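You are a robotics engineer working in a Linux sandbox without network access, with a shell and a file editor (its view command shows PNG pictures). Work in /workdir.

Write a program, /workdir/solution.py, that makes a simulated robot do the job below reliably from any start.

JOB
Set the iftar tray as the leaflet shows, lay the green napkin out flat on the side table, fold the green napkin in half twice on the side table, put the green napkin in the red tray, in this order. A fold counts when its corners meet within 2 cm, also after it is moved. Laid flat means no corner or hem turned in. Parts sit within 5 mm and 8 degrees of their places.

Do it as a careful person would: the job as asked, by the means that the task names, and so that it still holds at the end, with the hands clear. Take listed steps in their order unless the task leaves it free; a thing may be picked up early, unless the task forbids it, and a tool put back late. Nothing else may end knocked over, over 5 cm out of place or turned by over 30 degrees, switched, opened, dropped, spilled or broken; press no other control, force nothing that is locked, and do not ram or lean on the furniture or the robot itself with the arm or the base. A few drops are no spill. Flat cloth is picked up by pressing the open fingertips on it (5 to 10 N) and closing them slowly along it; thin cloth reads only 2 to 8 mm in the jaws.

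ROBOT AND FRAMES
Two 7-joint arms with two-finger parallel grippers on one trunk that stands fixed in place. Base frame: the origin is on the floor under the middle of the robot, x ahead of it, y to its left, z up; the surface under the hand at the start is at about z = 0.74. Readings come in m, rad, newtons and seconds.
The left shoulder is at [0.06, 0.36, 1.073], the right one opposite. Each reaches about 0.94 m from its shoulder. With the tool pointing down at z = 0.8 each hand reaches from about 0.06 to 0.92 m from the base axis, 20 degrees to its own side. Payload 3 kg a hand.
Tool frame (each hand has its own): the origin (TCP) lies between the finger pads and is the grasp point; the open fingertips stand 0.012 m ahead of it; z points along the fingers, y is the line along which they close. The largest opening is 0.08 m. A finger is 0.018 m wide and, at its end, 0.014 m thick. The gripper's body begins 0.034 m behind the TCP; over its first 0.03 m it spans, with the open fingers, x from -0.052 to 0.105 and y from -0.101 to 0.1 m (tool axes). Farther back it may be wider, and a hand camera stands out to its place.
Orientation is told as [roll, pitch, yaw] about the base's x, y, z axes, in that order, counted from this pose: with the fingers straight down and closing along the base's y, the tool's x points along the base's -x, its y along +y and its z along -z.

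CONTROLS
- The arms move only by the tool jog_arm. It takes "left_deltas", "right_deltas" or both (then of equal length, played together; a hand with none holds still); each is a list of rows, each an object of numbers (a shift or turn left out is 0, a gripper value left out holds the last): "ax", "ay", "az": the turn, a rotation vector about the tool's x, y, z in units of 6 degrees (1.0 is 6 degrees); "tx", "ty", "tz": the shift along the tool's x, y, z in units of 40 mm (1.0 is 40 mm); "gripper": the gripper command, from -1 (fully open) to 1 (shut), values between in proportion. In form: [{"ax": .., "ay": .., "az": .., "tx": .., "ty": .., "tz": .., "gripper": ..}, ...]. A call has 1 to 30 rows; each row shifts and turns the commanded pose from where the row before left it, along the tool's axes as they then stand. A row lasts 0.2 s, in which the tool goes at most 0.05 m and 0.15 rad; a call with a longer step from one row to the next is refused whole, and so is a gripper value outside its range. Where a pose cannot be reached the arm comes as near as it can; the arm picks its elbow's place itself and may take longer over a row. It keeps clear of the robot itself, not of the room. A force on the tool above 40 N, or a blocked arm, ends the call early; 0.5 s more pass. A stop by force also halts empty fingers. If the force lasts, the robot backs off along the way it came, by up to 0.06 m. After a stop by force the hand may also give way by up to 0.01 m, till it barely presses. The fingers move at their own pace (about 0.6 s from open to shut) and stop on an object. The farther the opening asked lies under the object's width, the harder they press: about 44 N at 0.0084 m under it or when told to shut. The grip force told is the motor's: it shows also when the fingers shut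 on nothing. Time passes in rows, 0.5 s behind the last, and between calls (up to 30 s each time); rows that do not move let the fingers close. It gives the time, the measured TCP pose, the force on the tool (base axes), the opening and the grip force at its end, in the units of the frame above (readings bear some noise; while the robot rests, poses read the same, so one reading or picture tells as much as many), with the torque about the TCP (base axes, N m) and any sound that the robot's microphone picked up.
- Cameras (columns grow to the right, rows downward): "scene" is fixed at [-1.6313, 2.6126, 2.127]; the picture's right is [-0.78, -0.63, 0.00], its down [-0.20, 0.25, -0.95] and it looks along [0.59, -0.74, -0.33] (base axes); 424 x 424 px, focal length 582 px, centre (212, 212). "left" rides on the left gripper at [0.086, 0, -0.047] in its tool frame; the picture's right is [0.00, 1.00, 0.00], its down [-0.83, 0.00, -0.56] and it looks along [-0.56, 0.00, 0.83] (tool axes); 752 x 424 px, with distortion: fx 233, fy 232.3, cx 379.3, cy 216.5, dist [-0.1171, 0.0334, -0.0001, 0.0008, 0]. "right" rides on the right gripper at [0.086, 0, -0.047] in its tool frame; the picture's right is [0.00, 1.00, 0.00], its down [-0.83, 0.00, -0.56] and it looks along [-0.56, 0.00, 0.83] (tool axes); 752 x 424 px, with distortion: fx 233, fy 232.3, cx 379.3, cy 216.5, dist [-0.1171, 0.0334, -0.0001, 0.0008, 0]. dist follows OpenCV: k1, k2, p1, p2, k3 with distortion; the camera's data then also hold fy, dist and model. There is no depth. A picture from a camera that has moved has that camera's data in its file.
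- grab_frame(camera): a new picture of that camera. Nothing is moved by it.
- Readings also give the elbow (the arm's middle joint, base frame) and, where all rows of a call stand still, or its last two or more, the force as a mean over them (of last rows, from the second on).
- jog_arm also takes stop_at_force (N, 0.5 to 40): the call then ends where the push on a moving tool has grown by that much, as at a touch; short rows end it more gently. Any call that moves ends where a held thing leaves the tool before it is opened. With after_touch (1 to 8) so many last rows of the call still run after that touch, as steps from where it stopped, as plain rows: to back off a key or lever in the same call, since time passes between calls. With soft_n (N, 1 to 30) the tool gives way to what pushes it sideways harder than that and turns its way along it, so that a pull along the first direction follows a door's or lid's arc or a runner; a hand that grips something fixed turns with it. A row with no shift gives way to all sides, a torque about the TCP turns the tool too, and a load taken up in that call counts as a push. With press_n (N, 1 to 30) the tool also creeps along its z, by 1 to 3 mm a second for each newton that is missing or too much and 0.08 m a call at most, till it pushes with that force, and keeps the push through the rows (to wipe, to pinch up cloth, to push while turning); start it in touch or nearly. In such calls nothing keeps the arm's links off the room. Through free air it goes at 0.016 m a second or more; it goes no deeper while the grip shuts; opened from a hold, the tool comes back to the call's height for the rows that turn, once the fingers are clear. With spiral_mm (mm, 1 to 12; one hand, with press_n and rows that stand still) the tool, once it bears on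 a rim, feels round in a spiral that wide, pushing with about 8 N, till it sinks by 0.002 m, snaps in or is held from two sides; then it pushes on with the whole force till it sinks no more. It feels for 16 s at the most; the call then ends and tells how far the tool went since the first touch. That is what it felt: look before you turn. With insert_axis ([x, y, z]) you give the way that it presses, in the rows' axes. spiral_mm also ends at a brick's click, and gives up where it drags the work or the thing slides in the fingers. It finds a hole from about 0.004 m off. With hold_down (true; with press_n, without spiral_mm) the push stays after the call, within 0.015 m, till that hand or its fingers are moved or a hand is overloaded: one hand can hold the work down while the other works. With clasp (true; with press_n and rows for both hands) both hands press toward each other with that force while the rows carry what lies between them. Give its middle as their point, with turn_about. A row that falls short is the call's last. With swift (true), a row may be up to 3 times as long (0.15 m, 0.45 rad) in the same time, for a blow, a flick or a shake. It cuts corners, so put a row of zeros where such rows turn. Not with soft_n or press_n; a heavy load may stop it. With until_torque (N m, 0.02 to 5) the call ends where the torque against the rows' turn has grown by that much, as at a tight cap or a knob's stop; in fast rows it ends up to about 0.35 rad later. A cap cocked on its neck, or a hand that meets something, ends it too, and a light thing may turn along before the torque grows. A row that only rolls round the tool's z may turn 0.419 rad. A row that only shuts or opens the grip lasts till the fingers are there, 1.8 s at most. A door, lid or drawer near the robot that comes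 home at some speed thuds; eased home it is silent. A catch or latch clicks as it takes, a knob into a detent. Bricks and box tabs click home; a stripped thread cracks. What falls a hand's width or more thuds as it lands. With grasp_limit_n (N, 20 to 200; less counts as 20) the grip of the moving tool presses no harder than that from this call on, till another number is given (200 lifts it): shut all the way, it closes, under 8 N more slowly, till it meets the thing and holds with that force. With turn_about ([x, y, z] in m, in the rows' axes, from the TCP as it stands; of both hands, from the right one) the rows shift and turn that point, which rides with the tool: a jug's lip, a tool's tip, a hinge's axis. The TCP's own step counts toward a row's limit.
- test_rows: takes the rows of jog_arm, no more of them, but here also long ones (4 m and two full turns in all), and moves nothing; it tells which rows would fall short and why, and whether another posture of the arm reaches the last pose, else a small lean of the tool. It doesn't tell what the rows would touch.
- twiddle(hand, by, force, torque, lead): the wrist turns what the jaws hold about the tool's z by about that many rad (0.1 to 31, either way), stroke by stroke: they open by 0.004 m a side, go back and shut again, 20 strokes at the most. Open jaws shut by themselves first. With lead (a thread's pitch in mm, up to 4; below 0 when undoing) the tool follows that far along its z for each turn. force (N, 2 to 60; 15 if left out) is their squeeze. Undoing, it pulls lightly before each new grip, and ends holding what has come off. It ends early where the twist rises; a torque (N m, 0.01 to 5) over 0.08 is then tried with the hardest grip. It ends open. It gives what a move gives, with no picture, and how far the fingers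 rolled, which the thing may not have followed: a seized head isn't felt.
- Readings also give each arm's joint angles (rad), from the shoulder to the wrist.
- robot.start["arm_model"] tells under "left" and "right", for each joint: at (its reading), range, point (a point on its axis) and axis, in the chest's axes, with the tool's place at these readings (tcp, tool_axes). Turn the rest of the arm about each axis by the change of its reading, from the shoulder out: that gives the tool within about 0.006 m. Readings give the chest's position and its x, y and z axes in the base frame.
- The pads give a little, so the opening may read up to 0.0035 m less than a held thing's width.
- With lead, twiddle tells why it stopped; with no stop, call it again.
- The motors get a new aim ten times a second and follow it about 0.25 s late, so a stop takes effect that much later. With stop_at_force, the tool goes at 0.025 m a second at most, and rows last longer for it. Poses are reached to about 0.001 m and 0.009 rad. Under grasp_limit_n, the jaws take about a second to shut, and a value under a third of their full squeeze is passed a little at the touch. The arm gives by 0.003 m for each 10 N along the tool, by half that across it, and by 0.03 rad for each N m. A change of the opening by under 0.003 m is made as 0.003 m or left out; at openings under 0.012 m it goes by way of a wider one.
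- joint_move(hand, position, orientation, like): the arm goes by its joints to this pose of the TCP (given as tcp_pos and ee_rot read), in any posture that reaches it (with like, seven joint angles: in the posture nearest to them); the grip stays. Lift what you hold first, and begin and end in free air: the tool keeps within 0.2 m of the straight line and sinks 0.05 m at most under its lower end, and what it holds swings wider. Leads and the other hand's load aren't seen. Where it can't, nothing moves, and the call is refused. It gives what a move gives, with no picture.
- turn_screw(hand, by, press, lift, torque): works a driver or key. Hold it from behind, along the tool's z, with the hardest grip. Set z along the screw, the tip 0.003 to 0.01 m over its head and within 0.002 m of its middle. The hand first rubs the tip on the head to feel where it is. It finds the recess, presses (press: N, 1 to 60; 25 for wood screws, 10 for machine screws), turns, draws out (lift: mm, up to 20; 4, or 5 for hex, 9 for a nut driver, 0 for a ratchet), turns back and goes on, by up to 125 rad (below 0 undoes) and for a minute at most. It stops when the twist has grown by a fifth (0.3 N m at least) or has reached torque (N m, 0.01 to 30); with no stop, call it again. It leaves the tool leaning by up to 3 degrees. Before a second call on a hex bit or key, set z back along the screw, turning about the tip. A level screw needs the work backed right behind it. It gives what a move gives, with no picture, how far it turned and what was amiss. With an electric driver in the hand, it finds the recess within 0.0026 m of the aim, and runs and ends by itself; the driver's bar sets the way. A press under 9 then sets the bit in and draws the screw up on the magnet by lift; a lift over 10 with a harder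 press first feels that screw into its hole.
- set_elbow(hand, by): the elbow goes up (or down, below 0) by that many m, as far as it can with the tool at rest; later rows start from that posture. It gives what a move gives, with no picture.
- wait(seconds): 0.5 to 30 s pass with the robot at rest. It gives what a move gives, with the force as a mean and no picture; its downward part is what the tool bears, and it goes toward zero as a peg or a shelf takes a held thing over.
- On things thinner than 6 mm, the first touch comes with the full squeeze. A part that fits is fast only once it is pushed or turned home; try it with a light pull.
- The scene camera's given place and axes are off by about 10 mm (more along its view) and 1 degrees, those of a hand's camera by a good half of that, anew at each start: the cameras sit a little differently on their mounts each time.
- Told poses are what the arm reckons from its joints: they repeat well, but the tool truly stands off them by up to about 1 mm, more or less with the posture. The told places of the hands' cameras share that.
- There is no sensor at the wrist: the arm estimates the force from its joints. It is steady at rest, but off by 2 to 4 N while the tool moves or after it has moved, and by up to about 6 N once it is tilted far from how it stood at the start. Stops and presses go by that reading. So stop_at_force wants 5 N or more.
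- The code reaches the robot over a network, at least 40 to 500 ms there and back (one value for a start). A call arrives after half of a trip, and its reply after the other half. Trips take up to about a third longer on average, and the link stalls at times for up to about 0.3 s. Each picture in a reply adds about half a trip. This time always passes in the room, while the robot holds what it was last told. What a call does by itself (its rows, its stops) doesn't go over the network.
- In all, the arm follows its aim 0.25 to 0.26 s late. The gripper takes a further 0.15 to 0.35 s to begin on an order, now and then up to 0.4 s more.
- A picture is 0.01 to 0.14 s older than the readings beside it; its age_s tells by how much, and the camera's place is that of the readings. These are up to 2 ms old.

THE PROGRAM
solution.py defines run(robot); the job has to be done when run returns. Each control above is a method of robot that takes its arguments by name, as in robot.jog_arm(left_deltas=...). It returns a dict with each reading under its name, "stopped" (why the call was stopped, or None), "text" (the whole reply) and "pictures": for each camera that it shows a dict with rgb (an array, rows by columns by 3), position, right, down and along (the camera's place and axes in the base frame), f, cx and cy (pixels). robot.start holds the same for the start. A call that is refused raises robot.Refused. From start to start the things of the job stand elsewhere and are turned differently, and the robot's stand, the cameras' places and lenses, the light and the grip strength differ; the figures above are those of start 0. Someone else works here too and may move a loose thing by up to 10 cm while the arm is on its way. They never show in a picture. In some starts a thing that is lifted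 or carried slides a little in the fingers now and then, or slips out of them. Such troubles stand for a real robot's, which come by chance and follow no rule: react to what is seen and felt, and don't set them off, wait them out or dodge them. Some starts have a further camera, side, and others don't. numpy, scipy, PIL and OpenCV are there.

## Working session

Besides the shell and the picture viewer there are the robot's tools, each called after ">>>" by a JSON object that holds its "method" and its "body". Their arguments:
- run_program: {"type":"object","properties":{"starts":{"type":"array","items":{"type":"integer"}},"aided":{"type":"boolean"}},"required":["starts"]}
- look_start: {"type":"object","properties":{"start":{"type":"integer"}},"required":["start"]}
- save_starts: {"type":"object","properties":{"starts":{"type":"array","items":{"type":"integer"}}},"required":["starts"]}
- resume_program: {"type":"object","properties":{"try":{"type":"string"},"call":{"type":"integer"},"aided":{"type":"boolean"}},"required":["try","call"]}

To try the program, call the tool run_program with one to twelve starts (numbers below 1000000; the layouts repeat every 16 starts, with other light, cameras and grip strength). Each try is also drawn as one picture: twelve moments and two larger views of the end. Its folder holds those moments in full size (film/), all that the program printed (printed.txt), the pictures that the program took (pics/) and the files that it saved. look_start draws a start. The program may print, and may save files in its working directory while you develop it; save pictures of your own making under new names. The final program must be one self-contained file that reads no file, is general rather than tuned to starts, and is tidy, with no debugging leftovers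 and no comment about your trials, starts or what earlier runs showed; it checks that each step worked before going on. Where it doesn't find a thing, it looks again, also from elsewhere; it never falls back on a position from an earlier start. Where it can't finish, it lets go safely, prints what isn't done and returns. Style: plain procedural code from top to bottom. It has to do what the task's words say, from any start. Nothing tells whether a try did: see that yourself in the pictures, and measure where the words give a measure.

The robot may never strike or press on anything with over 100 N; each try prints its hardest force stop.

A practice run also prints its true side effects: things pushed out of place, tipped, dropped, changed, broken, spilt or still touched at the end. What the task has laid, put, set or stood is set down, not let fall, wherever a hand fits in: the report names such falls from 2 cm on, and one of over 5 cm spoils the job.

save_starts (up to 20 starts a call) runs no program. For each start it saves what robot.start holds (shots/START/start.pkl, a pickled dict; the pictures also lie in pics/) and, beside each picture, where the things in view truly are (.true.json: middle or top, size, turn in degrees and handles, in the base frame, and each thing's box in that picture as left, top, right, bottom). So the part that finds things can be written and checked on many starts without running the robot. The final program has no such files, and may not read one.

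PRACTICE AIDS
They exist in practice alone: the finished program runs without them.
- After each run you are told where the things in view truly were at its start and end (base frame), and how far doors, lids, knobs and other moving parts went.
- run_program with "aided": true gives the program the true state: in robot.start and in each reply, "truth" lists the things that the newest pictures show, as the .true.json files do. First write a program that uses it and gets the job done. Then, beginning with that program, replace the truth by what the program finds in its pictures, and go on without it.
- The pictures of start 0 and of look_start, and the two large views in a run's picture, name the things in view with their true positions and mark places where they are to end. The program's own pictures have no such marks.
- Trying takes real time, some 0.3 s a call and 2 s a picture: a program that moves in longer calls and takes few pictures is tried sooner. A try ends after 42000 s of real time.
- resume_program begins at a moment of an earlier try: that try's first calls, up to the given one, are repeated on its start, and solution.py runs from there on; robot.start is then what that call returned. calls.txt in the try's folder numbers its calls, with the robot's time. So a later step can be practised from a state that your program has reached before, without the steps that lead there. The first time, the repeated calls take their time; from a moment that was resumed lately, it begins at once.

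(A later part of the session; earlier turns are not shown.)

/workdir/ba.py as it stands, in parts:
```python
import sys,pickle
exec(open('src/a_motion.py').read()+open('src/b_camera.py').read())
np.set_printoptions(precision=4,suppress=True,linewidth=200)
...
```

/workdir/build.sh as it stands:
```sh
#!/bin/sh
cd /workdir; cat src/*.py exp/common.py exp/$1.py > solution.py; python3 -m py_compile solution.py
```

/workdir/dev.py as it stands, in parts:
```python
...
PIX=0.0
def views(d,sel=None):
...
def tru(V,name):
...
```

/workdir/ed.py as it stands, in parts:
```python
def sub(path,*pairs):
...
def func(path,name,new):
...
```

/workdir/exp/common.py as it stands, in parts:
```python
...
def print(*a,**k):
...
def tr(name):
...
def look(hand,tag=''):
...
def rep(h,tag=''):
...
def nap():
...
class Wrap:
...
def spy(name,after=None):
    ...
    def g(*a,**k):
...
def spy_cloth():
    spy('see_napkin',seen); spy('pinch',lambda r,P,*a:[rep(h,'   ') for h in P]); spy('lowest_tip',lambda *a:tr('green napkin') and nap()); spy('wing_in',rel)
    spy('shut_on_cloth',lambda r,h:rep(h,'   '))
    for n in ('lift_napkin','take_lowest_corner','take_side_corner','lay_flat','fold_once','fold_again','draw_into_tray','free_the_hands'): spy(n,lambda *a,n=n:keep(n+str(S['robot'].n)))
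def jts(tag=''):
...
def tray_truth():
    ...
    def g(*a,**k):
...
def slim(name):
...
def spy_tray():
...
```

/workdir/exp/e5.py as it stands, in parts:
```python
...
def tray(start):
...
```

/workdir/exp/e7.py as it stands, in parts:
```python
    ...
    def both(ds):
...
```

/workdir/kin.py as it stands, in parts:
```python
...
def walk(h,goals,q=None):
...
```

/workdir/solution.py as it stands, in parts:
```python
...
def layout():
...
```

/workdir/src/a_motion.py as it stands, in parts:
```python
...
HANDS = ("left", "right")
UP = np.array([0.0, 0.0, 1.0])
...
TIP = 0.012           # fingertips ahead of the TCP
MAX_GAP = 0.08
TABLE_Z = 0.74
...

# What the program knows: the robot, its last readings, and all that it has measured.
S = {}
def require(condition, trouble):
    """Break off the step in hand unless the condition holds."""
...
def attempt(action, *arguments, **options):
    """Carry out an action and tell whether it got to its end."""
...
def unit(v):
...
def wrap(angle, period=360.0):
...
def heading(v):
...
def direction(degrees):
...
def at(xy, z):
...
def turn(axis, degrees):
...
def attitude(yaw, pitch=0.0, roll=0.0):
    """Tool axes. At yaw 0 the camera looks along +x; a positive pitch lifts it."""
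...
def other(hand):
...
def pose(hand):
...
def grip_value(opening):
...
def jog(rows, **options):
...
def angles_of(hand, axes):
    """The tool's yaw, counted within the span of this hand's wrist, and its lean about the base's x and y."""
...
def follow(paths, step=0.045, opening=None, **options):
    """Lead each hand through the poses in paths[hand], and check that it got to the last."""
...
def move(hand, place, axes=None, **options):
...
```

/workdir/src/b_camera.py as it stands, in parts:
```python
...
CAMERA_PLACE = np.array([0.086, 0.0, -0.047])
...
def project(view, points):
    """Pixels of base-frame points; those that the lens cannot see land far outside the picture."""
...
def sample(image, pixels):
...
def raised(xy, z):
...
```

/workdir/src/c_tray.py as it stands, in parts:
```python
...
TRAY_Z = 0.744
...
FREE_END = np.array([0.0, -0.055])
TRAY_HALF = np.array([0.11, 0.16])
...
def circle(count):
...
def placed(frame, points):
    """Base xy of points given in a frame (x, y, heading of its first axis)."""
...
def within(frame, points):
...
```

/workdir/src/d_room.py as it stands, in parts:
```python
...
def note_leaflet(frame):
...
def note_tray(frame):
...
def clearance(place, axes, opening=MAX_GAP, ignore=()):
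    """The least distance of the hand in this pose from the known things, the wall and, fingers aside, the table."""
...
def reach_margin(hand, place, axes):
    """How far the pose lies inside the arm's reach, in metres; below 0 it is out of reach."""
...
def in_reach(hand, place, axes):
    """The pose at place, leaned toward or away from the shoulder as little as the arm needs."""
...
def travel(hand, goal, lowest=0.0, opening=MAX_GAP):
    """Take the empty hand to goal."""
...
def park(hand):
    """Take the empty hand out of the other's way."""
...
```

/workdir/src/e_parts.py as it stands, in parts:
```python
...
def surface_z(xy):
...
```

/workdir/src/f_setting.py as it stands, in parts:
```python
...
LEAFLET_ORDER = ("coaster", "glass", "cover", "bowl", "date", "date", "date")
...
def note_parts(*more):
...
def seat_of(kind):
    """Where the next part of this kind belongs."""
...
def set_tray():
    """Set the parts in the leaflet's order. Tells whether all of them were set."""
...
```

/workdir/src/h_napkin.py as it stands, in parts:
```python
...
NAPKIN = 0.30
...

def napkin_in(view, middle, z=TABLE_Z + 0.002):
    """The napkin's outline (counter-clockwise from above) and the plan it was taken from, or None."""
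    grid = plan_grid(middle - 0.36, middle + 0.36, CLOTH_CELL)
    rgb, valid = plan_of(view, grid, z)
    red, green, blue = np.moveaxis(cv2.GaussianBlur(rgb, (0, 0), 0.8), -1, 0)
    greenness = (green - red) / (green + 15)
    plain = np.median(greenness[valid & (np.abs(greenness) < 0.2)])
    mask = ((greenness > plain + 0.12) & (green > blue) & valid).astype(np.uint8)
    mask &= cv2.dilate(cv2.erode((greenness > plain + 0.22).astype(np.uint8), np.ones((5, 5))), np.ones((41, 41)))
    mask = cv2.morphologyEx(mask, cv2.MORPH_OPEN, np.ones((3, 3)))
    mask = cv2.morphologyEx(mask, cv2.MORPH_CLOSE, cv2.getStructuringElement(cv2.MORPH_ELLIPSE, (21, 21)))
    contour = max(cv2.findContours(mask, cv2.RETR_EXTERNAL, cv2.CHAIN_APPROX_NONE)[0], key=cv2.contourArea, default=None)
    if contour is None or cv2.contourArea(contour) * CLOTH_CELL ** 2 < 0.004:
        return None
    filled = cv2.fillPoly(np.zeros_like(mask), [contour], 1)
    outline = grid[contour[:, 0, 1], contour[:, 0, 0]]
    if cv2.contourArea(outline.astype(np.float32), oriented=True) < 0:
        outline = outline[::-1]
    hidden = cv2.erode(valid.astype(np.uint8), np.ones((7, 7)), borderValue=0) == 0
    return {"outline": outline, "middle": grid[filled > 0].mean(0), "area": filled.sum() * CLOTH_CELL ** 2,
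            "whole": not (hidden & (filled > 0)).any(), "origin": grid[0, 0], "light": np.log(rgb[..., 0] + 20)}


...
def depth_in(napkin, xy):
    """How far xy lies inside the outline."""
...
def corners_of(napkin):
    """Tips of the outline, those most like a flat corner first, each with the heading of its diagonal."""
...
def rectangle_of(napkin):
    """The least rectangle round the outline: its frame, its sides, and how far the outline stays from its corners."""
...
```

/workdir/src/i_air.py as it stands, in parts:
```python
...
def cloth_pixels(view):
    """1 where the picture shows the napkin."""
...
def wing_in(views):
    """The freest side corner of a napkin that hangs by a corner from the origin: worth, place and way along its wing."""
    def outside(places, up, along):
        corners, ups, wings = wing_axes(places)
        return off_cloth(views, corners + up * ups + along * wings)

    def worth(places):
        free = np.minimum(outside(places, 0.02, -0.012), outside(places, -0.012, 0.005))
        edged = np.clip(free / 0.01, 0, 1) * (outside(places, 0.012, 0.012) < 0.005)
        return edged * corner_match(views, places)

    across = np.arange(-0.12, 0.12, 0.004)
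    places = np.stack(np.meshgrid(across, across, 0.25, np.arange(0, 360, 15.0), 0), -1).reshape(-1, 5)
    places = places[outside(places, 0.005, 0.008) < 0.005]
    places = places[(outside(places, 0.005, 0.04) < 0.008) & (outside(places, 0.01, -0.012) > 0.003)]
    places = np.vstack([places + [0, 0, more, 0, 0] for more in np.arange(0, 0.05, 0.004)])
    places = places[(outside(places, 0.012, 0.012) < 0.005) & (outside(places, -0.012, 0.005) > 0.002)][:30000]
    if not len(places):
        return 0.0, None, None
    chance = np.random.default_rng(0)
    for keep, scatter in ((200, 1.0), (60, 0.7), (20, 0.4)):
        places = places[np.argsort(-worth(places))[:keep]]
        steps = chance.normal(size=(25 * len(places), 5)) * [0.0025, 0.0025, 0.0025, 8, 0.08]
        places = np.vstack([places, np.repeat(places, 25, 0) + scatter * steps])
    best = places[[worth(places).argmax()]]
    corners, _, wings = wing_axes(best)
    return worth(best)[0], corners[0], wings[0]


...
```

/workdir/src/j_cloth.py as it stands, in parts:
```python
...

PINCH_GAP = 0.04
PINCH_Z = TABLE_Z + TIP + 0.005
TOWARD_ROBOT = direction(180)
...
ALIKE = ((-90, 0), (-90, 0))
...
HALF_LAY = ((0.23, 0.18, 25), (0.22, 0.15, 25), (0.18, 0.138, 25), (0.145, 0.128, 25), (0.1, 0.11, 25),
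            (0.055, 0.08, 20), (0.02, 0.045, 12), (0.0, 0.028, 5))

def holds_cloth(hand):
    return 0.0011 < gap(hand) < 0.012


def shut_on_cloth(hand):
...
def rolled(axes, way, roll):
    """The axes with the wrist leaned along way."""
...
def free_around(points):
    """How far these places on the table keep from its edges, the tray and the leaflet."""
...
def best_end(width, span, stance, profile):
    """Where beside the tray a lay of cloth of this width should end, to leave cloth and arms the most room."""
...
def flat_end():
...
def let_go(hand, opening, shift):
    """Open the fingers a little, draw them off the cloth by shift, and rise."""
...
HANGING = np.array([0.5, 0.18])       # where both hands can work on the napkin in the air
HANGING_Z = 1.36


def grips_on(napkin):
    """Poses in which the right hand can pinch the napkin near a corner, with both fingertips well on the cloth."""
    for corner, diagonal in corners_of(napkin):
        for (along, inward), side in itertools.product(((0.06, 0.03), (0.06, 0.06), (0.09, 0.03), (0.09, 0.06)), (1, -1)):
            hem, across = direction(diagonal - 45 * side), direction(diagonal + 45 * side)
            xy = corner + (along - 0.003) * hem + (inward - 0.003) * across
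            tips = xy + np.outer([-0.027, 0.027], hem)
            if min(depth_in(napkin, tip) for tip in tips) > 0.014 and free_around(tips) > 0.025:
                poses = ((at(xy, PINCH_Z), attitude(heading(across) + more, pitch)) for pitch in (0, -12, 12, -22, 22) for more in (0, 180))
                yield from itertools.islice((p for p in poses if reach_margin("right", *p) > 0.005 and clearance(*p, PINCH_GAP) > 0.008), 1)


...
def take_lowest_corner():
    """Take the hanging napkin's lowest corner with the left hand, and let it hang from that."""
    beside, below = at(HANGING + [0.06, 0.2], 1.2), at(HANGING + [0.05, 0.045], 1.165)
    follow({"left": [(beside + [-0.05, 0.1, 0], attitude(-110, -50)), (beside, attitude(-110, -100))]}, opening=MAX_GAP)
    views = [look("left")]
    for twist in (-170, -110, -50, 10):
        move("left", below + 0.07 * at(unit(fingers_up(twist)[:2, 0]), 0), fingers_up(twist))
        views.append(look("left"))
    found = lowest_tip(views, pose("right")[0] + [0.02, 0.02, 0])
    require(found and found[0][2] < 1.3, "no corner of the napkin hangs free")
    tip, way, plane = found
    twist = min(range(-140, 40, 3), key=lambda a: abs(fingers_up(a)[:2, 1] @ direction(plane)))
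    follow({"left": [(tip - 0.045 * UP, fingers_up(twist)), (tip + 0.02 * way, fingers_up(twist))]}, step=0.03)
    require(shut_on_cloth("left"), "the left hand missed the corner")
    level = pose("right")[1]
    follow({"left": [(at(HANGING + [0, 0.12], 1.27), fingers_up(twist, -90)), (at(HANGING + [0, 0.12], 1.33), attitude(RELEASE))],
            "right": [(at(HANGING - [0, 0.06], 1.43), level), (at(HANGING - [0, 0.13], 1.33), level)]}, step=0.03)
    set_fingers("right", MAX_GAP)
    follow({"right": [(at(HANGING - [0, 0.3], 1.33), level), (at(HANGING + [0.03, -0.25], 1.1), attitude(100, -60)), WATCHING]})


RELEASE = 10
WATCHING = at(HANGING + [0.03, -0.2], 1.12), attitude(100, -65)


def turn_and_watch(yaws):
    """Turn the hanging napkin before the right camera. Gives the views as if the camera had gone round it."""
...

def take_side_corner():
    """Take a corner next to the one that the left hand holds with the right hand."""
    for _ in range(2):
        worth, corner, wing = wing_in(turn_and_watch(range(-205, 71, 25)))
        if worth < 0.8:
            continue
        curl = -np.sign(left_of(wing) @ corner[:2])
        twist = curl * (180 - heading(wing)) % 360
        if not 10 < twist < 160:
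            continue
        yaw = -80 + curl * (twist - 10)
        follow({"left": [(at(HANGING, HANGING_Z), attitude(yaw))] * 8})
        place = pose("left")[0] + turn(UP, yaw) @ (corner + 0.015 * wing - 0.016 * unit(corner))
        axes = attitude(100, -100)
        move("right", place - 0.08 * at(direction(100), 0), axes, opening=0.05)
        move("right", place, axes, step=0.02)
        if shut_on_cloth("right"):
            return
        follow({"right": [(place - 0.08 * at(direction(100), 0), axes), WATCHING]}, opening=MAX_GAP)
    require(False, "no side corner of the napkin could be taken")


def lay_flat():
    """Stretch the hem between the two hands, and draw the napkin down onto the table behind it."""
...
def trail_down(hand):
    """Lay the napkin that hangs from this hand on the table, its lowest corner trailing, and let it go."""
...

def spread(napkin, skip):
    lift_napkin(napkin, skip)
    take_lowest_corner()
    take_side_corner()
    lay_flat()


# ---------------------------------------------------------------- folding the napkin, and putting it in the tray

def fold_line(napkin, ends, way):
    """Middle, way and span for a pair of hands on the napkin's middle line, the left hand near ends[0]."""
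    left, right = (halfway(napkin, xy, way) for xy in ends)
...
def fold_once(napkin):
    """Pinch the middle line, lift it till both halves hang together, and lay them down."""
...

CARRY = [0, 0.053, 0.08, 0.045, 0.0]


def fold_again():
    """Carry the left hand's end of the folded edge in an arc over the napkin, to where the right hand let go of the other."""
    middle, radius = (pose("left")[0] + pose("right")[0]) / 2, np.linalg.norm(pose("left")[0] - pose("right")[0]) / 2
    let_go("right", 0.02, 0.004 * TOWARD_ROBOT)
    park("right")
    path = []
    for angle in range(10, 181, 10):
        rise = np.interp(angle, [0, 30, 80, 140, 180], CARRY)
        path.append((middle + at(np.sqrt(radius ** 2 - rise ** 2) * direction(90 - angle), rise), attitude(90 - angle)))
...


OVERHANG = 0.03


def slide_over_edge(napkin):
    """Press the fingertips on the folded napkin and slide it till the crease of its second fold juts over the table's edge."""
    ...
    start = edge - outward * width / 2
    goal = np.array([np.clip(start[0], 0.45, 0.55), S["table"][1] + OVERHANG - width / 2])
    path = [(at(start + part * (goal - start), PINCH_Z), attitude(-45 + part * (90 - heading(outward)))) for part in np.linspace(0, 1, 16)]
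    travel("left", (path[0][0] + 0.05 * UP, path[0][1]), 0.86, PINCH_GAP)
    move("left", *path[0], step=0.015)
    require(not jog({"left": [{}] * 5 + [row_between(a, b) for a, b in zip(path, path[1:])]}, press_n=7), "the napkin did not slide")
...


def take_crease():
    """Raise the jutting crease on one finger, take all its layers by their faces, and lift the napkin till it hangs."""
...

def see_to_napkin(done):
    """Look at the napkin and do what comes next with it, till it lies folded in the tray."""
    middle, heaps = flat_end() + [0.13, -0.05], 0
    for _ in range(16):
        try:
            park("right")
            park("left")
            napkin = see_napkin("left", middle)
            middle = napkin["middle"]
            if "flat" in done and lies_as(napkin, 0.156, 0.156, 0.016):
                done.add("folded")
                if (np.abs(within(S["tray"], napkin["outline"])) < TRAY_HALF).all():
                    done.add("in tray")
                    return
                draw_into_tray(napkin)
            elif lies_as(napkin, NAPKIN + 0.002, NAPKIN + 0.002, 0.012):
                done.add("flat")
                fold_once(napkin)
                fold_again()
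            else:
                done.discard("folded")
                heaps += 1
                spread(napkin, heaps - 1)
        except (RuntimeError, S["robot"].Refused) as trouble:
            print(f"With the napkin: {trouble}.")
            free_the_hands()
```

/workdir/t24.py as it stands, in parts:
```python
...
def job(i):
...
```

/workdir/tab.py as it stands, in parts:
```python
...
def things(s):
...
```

View /workdir/v/a.png

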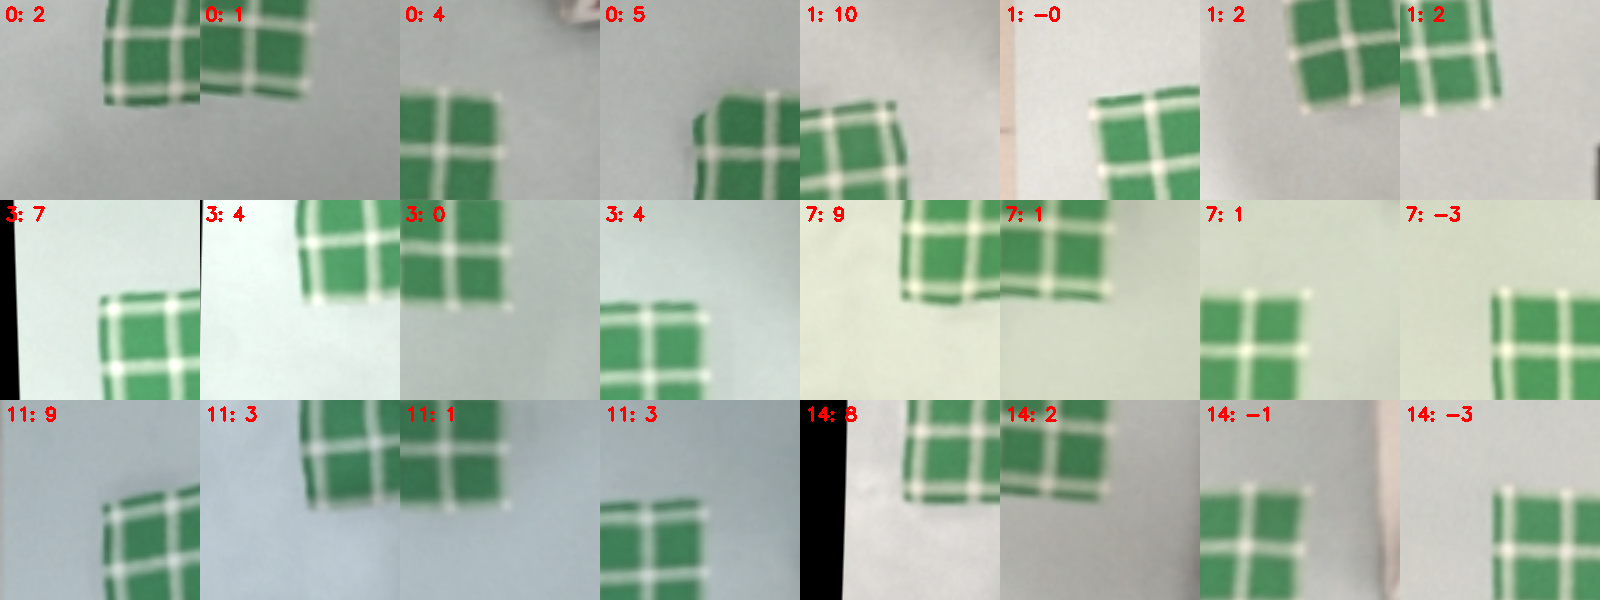

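```bash
cd /workdir && cat > /tmp/p1.py <<'EOF'
import sys; sys.path.insert(0,'/workdir')
from ed import *
func('src/h_napkin.py','lies_as','''
def bluntness(napkin):
    """The width of the bluntest corner just behind its tip: a corner that is turned in ends broad."""
    local = within(rectangle_of(napkin)[0] + [0, 0, 45], napkin["outline"])
    return max(np.ptp(across[along > along.max() - 0.004]) for along, across in (local.T, -local.T, local.T[::-1], -local.T[::-1]))


def lies_flat(napkin):
    _, sides, missing = rectangle_of(napkin)
    return sides.min() > NAPKIN - 0.008 and missing.max() < 0.022 and napkin["area"] > 0.94 * NAPKIN ** 2 and bluntness(napkin) < 0.022


def lies_folded(napkin):
    """Whether the napkin fills a square of half its side: layers that do not meet would make it larger or cut its corners."""
    _, sides, missing = rectangle_of(napkin)
    return np.abs(sides - NAPKIN / 2).max() < 0.011 and missing.max() < 0.015
''')
func('src/h_napkin.py','see_napkin','''
def see_napkin(middle):
    """Look down on the napkin with the left camera, from new places until it is wholly in the picture."""
    napkin, axes = None, attitude(-90, 18)
    for aside in ([0, 0], [0, 0.15], [0.15, 0], [-0.15, 0], [0, -0.15], [0, -0.3]):
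        spot = napkin["middle"] if napkin else middle + aside
        camera = at(np.clip(spot, [0.36, -0.3], [0.62, 0.7]) + 0.04 * axes[:2, 0], 1.1)
        travel("left", in_reach("left", camera - axes @ CAMERA_PLACE, axes), 0.9)
        napkin = napkin_in(look("left"), spot, surface_z(spot) + 0.002)
        if napkin and napkin["whole"]:
            break
    require(napkin, "the napkin is not to be seen")
    return napkin
''')
sub('src/h_napkin.py','def napkin_in(view, middle, z=TABLE_Z + 0.002):','def napkin_in(view, middle, z):')
sub('src/i_air.py','np.meshgrid(across, across, 0.25,','np.meshgrid(across, across, 0.258,','np.arange(0, 0.05, 0.004)','np.arange(0, 0.045, 0.004)')
J='src/j_cloth.py'
func(J,'pinch','''
def hover(hand, place, axes):
    """Bring the open fingers over a place on the napkin, and make sure that it still lies under both."""
    travel(hand, (place + 0.05 * UP, axes), 0.86, PINCH_GAP)
    view = look(hand)
    tips = [raised(place[:2] + side * 0.027 * axes[:2, 1] + 0.007 * circle(8), place[2] - TIP) for side in (1, -1)]
    require(sample(cloth_pixels(view), project(view, tips)).mean(1).min() > 0.8, "the napkin is no longer where it was seen")


def pinch(poses):
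    """Press the open fingertips on the cloth, close them along it and lift a little."""
    for hand in poses:
        hover(hand, *poses[hand])
    follow({hand: [(place + rise * UP, axes) for rise in (0.012, 0.005, 0.0)] for hand, (place, axes) in poses.items()}, step=0.015)
    closing = [{"gripper": grip_value(opening)} for opening in (0.033, 0.026, 0.019, 0.012, 0.0)]
    jog({hand: [{}] * 4 + closing + [{}] for hand in poses}, press_n=7, grasp_limit_n=200)
    follow({hand: [(place + 0.02 * UP, axes)] for hand, (place, axes) in poses.items()}, step=0.007)
    require(all(holds_cloth(hand) for hand in poses), "the pinch took no cloth")
''')
sub(J,'''HANGING_Z = 1.36
''','''HANGING_Z = 1.36
WATCHING = at(HANGING + [0.03, -0.2], 1.12), attitude(100, -65)      # the right hand's pose for looking at it there
''','''RELEASE = 10
WATCHING = at(HANGING + [0.03, -0.2], 1.12), attitude(100, -65)


''','','attitude(RELEASE)','attitude(-65)')
func(J,'grips_on','''
def grips_on(hand, napkin):
    """Poses in which the hand can pinch the napkin near a corner, with both fingertips well on the cloth and off the tray's rim."""
    for corner, diagonal in corners_of(napkin):
        for (along, inward), side in itertools.product(((0.06, 0.03), (0.06, 0.06), (0.09, 0.03), (0.09, 0.06)), (1, -1)):
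            hem, across = direction(diagonal - 45 * side), direction(diagonal + 45 * side)
            xy = corner + (along - 0.003) * hem + (inward - 0.003) * across
            tips = xy + np.outer([-0.027, 0.027], hem)
            in_tray = (np.abs(within(S["tray"], tips)) < TRAY_HALF - 0.025).all()
            if min(depth_in(napkin, tip) for tip in tips) > 0.014 and (in_tray or free_around(tips) > 0.025):
                place = at(xy, PINCH_Z + in_tray * (TRAY_Z - TABLE_Z))
                poses = ((place, attitude(heading(across) + more, pitch)) for pitch in (0, -12, 12, -22, 22) for more in (0, 180))
                yield from itertools.islice((p for p in poses if reach_margin(hand, *p) > 0.005 and clearance(*p, PINCH_GAP) > 0.008), 1)
''')
func(J,'lift_napkin','''
def lift_napkin(hand, napkin, skip):
    """Pinch the napkin and lift it till it hangs. Tells whether this hand had room for that."""
    grips = list(itertools.islice(grips_on(hand, napkin), 6))
    if not grips:
        return False
    place, axes = grips[skip % len(grips)]
    park(other(hand))
    pinch({hand: (place, axes)})
    clear = place[:2] + 0.4 * (napkin["middle"] - place[:2])
    follow({hand: [in_reach(hand, at(clear, 0.95), axes), in_reach(hand, at(clear, 1.15), attitude(60 if hand == "right" else -60, -30))]})
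    require(holds_cloth(hand), "the napkin slipped out")
    return True
''')
sub(J,'''    beside, below = at(''','''    follow({"right": [(at(HANGING, 1.28), attitude(60, -45)), (at(HANGING, 1.55), attitude(60, -70))]})
    beside, below = at(''')
func(J,'take_side_corner','''
def take_side_corner():
    """Take a corner next to the one that the left hand holds with the right hand."""
    for _ in range(2):
        worth, corner, wing = wing_in(turn_and_watch(range(-205, 71, 25)))
        require(worth > 1.35, "no side corner of the napkin hangs free")
        twist = heading(corner) + wrap(heading(-wing) - heading(corner))
        yaw = np.clip(-80 - twist + 10 * np.sign(twist), -220, 88)
        follow({"left": [(at(HANGING, HANGING_Z), attitude(yaw))] * 8})
        place = pose("left")[0] + turn(UP, yaw) @ (corner + 0.015 * wing - 0.016 * unit(corner))
        axes = attitude(100, -100)
        before = place - 0.08 * at(direction(100 + np.clip(wrap(heading(wing) + yaw - 100), -30, 30) / 2), 0)
        move("right", before, axes, opening=0.05)
        move("right", place, axes, step=0.02)
        if shut_on_cloth("right"):
            return
        follow({"right": [(before, axes), WATCHING]}, opening=MAX_GAP)
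    raise RuntimeError("the right hand missed the side corner")
''')
func(J,'spread','''
def spread(napkin, skip):
    """Lay the napkin out flat, or else bring it where the right hand can take it."""
    if lift_napkin("right", napkin, skip):
        take_lowest_corner()
        take_side_corner()
        lay_flat()
    else:
        require(lift_napkin("left", napkin, skip), "there is no room to pinch the napkin")
        trail_down("left")
''')
sub(J,'''CARRY = [0, 0.053, 0.08, 0.045, 0.0]


''','','[0, 30, 80, 140, 180], CARRY)','[0, 30, 80, 140, 180], [0, 0.053, 0.08, 0.045, 0])','''OVERHANG = 0.03


''','','S["table"][1] + OVERHANG - width / 2','S["table"][1] + 0.03 - width / 2',
'''    travel("left", (path[0][0] + 0.05 * UP, path[0][1]), 0.86, PINCH_GAP)
''','''    hover("left", *path[0])
''')
func(J,'draw_into_tray','''
def way_into_tray(start):
    """Poses that draw the hanging napkin along the table and over the rim into the tray's free end, clear of the parts; and their way."""
    way = min((direction(S["tray"][2] + more) for more in (0, 90, 180)), key=lambda w: w[1])
    for aside, roll in itertools.product((0, -0.01, -0.018), (15, 5)):
        middle = placed(S["tray"], FREE_END + [aside, -0.003])
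        places = [at(start + part * (middle - 0.2 * way - start), z) for part, z in BRUSH]
        places += [at(middle + along * way, z) for along, z in OVER_RIM]
        path = [in_reach("left", place, rolled(attitude(heading(way) + 90), way, roll)) for place in places]
        if min(clearance(place + ahead * at(way, 0), axes, 0.02, ("tray",)) for place, axes in path for ahead in (0, 0.012)) > 0.008:
            return path, way
    raise RuntimeError("the hand finds no way into the tray")


def put_in_tray(napkin):
    """Take the folded napkin by its crease and draw it into the tray: the drag keeps its layers together."""
    slide_over_edge(napkin)
    take_crease()
    path, way = way_into_tray(pose("left")[0][:2])
    follow({"left": path}, step=0.02)
    let_go("left", 0.02, 0.012 * way)
''')
sub(J,'''

def holds_cloth''','''# The folded napkin's way: part of the way to the tray and height; then distance beyond the middle of its place, and height.
BRUSH = ((0.15, 0.885), (0.35, 0.868), (0.55, 0.85), (0.75, 0.82), (1, 0.805))
OVER_RIM = ((-0.08, 0.805), (-0.03, 0.785), (0.03, 0.775), (0.048, 0.774))


def holds_cloth''')
func(J,'see_to_napkin','''
def see_to_napkin(done):
    """Look at the napkin and do what comes next with it, till it lies folded in the tray. Keeps account in done."""
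    spreads, mishaps = 0, 0
    middle = flat_end() + [0.13, -0.05]
    for _ in range(NAPKIN_TURNS):
        try:
            park("right")
            napkin = see_napkin(middle)
            middle = flat_end() + [0.13, 0]
            done -= {FOLD}
            if LAY in done and lies_folded(napkin) and mishaps < 3:
                done.add(FOLD)
                if (np.abs(within(S["tray"], napkin["outline"])) < TRAY_HALF).all():
                    done.add(PUT)
                    return
                put_in_tray(napkin)
                middle = placed(S["tray"], FREE_END)
            elif lies_flat(napkin) and mishaps < 3:
                done.add(LAY)
                fold_once(napkin)
                fold_again()
            else:
                spreads, mishaps = spreads + 1, 0
                spread(napkin, (spreads - 1) // 2)
        except (RuntimeError, S["robot"].Refused) as trouble:
            print(f"A step with the napkin broke off: {trouble}.")
            mishaps += 1
            free_the_hands()
''')
open('/workdir/src/k_run.py','w').write('''

# ---------------------------------------------------------------- the job

def run(robot):
    S.clear()
    S.update(robot=robot, reading=robot.start, mount={hand: np.zeros(6) for hand in HANDS},
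             obstacles={}, wall=-1.0, table=(0.0, 1.0), held=None, loose=[], set=[])
    done = set()
    if any(attempt(look_round) for _ in range(3)) and set_tray():
        done.add(SET)
        see_to_napkin(done)
        for hand in HANDS:
            attempt(park, hand)
    for step in (SET, LAY, FOLD, PUT):
        print(f"{'Done' if step in done else 'NOT done'}: {step}.")
''')
sub('src/a_motion.py','''# What the program knows''','''# The steps of the job.
SET = "set the tray as the leaflet shows"
LAY = "lay the napkin out flat"
FOLD = "fold the napkin in half twice"
PUT = "put the napkin in the tray"

# What the program knows''')
sub(J,'PINCH_GAP = 0.04\n','NAPKIN_TURNS = 30     # how often the napkin is looked at and worked on, at most\nPINCH_GAP = 0.04\n')
EOF
python3 /tmp/p1.py && cat >> exp/common.py <<'EOF'
def seen(n,*a):
    F,sd,ms=rectangle_of(n); o=f"   area {n['area']/0.09:.3f} {int(n['whole'])} {F.round(3)} {(sd*1000).round()} {(ms*1000).round()} blunt {1000*bluntness(n):.0f} flat {int(lies_flat(n))} folded {int(lies_folded(n))}"
    if tr('green napkin'):
        t=tr('green napkin')[0]; C=np.array(t['own_corners']); o+=f" TRUE open {t['lies_open']} top {t['top_z']} dist {sorted(int(1000*np.linalg.norm(a-b)) for a,b in itertools.combinations(C,2))}"
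    print(o); slim('nap'+str(S['robot'].n))
def spy_cloth():
    spy('see_napkin',seen); spy('pinch',lambda r,P,*a:[rep(h,'   ') for h in P]); spy('lowest_tip',lambda *a:tr('green napkin') and nap()); spy('wing_in',rel)
    spy('shut_on_cloth',lambda r,h:rep(h,'   '))
    for n in ('lift_napkin','take_lowest_corner','take_side_corner','lay_flat','fold_once','fold_again','slide_over_edge','take_crease','put_in_tray','free_the_hands'): spy(n,lambda *a:(jts(),tr('green napkin') and nap()))
class Enough(Exception): pass
EOF
cat > exp/e24.py <<'EOF'
def main(robot):
    global spread,put_back,free_the_hands
    spy_tray(); spy_cloth(); s0=spread; p0=put_back; f0=free_the_hands; count={'s':0,'p':0,'f':0}
    def limit(k,n):
        count[k]+=1
        if count[k]>n: raise Enough
    def spread(*a): limit('s',3); s0(*a)
    def put_back(): limit('p',5); p0()
    def free_the_hands(): limit('f',5); f0()
    real=S['robot']; truth=S['truth']
    class Keep(dict): pass
    _go()
    tray_truth()
def _go():
    done=set()
    if any(attempt(look_round) for _ in range(3)) and set_tray():
        done.add(SET); see_to_napkin(done)
        for hand in HANDS: attempt(park,hand)
    print('DONE',done)
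EOF
./build.sh e24 && python3 -m pyflakes src/*.py 2>/dev/null | head -3; cat src/*.py > /tmp/all.py; python3 -m pyflakes /tmp/all.py 2>&1 | head
cat > t26.py <<'EOF'
from dev import *
for s in (0,1,3,7,11,14):
    for v in views(f'037_start{s}',lambda v:'see_napkin' in v['tag']):
        t=tru([v],'green napkin'); n=t and napkin_in(v,np.array(t[0]['centre'][:2]),.742)
        if n and n['whole'] and t[0]['lies_open']>0.95: print(s,bluntness(n),lies_flat(n))
for s in (0,1,2,3,4,6,7,8,9,10,11,14):
    o=[]
    for v in views(f'037_start{s}',lambda v:0): pass
from tab import things
import types
for s in range(16):
    T=things(s); g=lambda n:[t for t in T if t['name']==n]
    S.update(obstacles={},held=None,loose=[],set=[])
    t=[t for t in g('red tray') if 'centre' in t][0]; note_tray(np.r_[t['centre'][:2],t['yaw']])
    L=g('iftar tray leaflet')[0]; note_leaflet(np.r_[placed(np.r_[L['centre'][:2],L['yaw']],[0,-0.096]),L['yaw']])
    tb=g('side table')[0]['top']; S['table']=(tb[0]-0.409,tb[1]+0.6185); S['wall']=tb[1]-0.61
    for k in LEAFLET_ORDER[:4]: S['set'].append(dict(kind=k,centre=seat_of(k),axis=UP))
    note_parts()
    try:
        p,w=way_into_tray(np.array([.5,S['table'][1]-.08])); o=(within(S['tray'],p[-1][0][:2]).round(3),angles_of('left',p[-1][1]).round(),round(heading(w)),round(min(reach_margin('left',*x) for x in p),3))
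    except RuntimeError as e: o=e
    print(s,S['tray'].round(2),np.round(S['table'],2),'flat',flat_end().round(2),'half',best_end(0.31,.24,ALIKE,HALF_LAY).round(2),o)
EOF
python3 t26.py
```

```text
python3.13: No module named pyflakes
0 0.024753990778043133 False
1 0.026233410073856815 False
3 0.024758828078977044 False
7 0.026867637424221165 False
11 0.02475840508487004 False
14 0.02334451471238674 False
0 [  0.55  -0.25 -87.  ] [0.32 0.35] flat [0.45 0.17] half [0.45 0.18] (array([ 0.048, -0.058]), array([ 4.,  3., -7.]), -87, np.float64(0.003))
1 [  0.53  -0.24 -99.  ] [0.32 0.35] flat [0.45 0.17] half [0.45 0.17] (array([ 0.048, -0.058]), array([-8., 10., -5.]), -99, np.float64(0.007))
2 [  0.49  -0.28 102.  ] [0.27 0.3 ] flat [0.43 0.13] half [0.45 0.14] (array([-0.048, -0.058]), array([ 12., -14., -13.]), -78, np.float64(0.002))
3 [ 0.42 -0.03 81.  ] [0.22 0.55] flat [0.38 0.37] half [0.43 0.29] (array([-0.048, -0.058]), array([-9., 15., -2.]), -99, np.float64(0.121))
4 [  0.42  -0.22 -97.  ] [0.22 0.35] flat [0.45 0.17] half [0.45 0.17] (array([ 0.048, -0.058]), array([-7., 15., -2.]), -97, np.float64(0.052))
5 [  0.45  -0.04 -88.  ] [0.22 0.55] flat [0.36 0.36] half [0.43 0.27] (array([ 0.048, -0.058]), array([ 2., 15.,  1.]), -88, np.float64(0.083))
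6 [  0.49  -0.13 171.  ] [0.22 0.45] flat [0.45 0.32] half [0.41 0.25] (array([-0.018, -0.01 ]), array([-9.,  5., -1.]), -99, np.float64(0.118))
7 [ 0.41 -0.12 91.  ] [0.22 0.45] flat [0.41 0.28] half [0.45 0.22] (array([-0.048, -0.058]), array([ 1., 15.,  0.]), -89, np.float64(0.076))
8 [  0.54  -0.23 118.  ] [0.32 0.35] flat [0.38 0.18] half [0.45 0.17] (array([-0.048, -0.058]), array([29., -4., -9.]), -62, np.float64(0.0))
9 [  0.46   0.05 -85.  ] [0.22 0.65] flat [0.28 0.43] half [0.38 0.37] (array([ 0.048, -0.058]), array([ 5., 15.,  1.]), -85, np.float64(0.063))
10 [  0.42  -0.04 -91.  ] [0.22 0.55] flat [0.35 0.36] half [0.4  0.28] (array([ 0.048, -0.058]), array([-1., 15., -0.]), -91, np.float64(0.071))
11 [  0.45  -0.18 -76.  ] [0.22 0.4 ] flat [0.36 0.24] half [0.45 0.21] (array([ 0.048, -0.058]), array([14., 15.,  4.]), -76, np.float64(0.047))
12 [   0.42   -0.09 -101.  ] [0.22 0.5 ] flat [0.4  0.31] half [0.43 0.26] (array([ 0.048, -0.058]), array([-11.,  15.,  -3.]), -101, np.float64(0.094))
13 [   0.54   -0.25 -103.  ] [0.32 0.35] flat [0.45 0.17] half [0.45 0.17] (array([ 0.048, -0.058]), array([-12.,  10.,  -7.]), -103, np.float64(0.002))
14 [ 0.45 -0.12 80.  ] [0.22 0.45] flat [0.41 0.28] half [0.45 0.22] (array([-0.048, -0.058]), array([-10.,  15.,  -3.]), -100, np.float64(0.058))
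15 [  0.43  -0.16 -91.  ] [0.22 0.45] flat [0.43 0.25] half [0.44 0.24] (array([ 0.048, -0.058]), array([-1., 15., -0.]), -91, np.float64(0.088))
```

```bash
cd /workdir && sed -i 's/bluntness(napkin) < 0.022/bluntness(napkin) < 0.032/' src/h_napkin.py && ./build.sh e24
python3 - <<'EOF'
import ast,builtins
src=open('/workdir/solution.py').read(); t=ast.parse(src)
names={n.id for n in ast.walk(t) if isinstance(n,ast.Name) and isinstance(n.ctx,ast.Store)}|{n.name for n in ast.walk(t) if isinstance(n,(ast.FunctionDef,ast.ClassDef))}|{a.arg for n in ast.walk(t) if isinstance(n,ast.arguments) for a in n.args+n.kwonlyargs+[x for x in(n.vararg,n.kwarg) if x]}|{(a.asname or a.name) for n in ast.walk(t) if isinstance(n,(ast.Import,ast.ImportFrom)) for a in n.names}|{n.name for n in ast.walk(t) if isinstance(n,ast.ExceptHandler)}|set(dir(builtins))
print({n.id for n in ast.walk(t) if isinstance(n,ast.Name)}-names)
EOF
```

```text
set()
```

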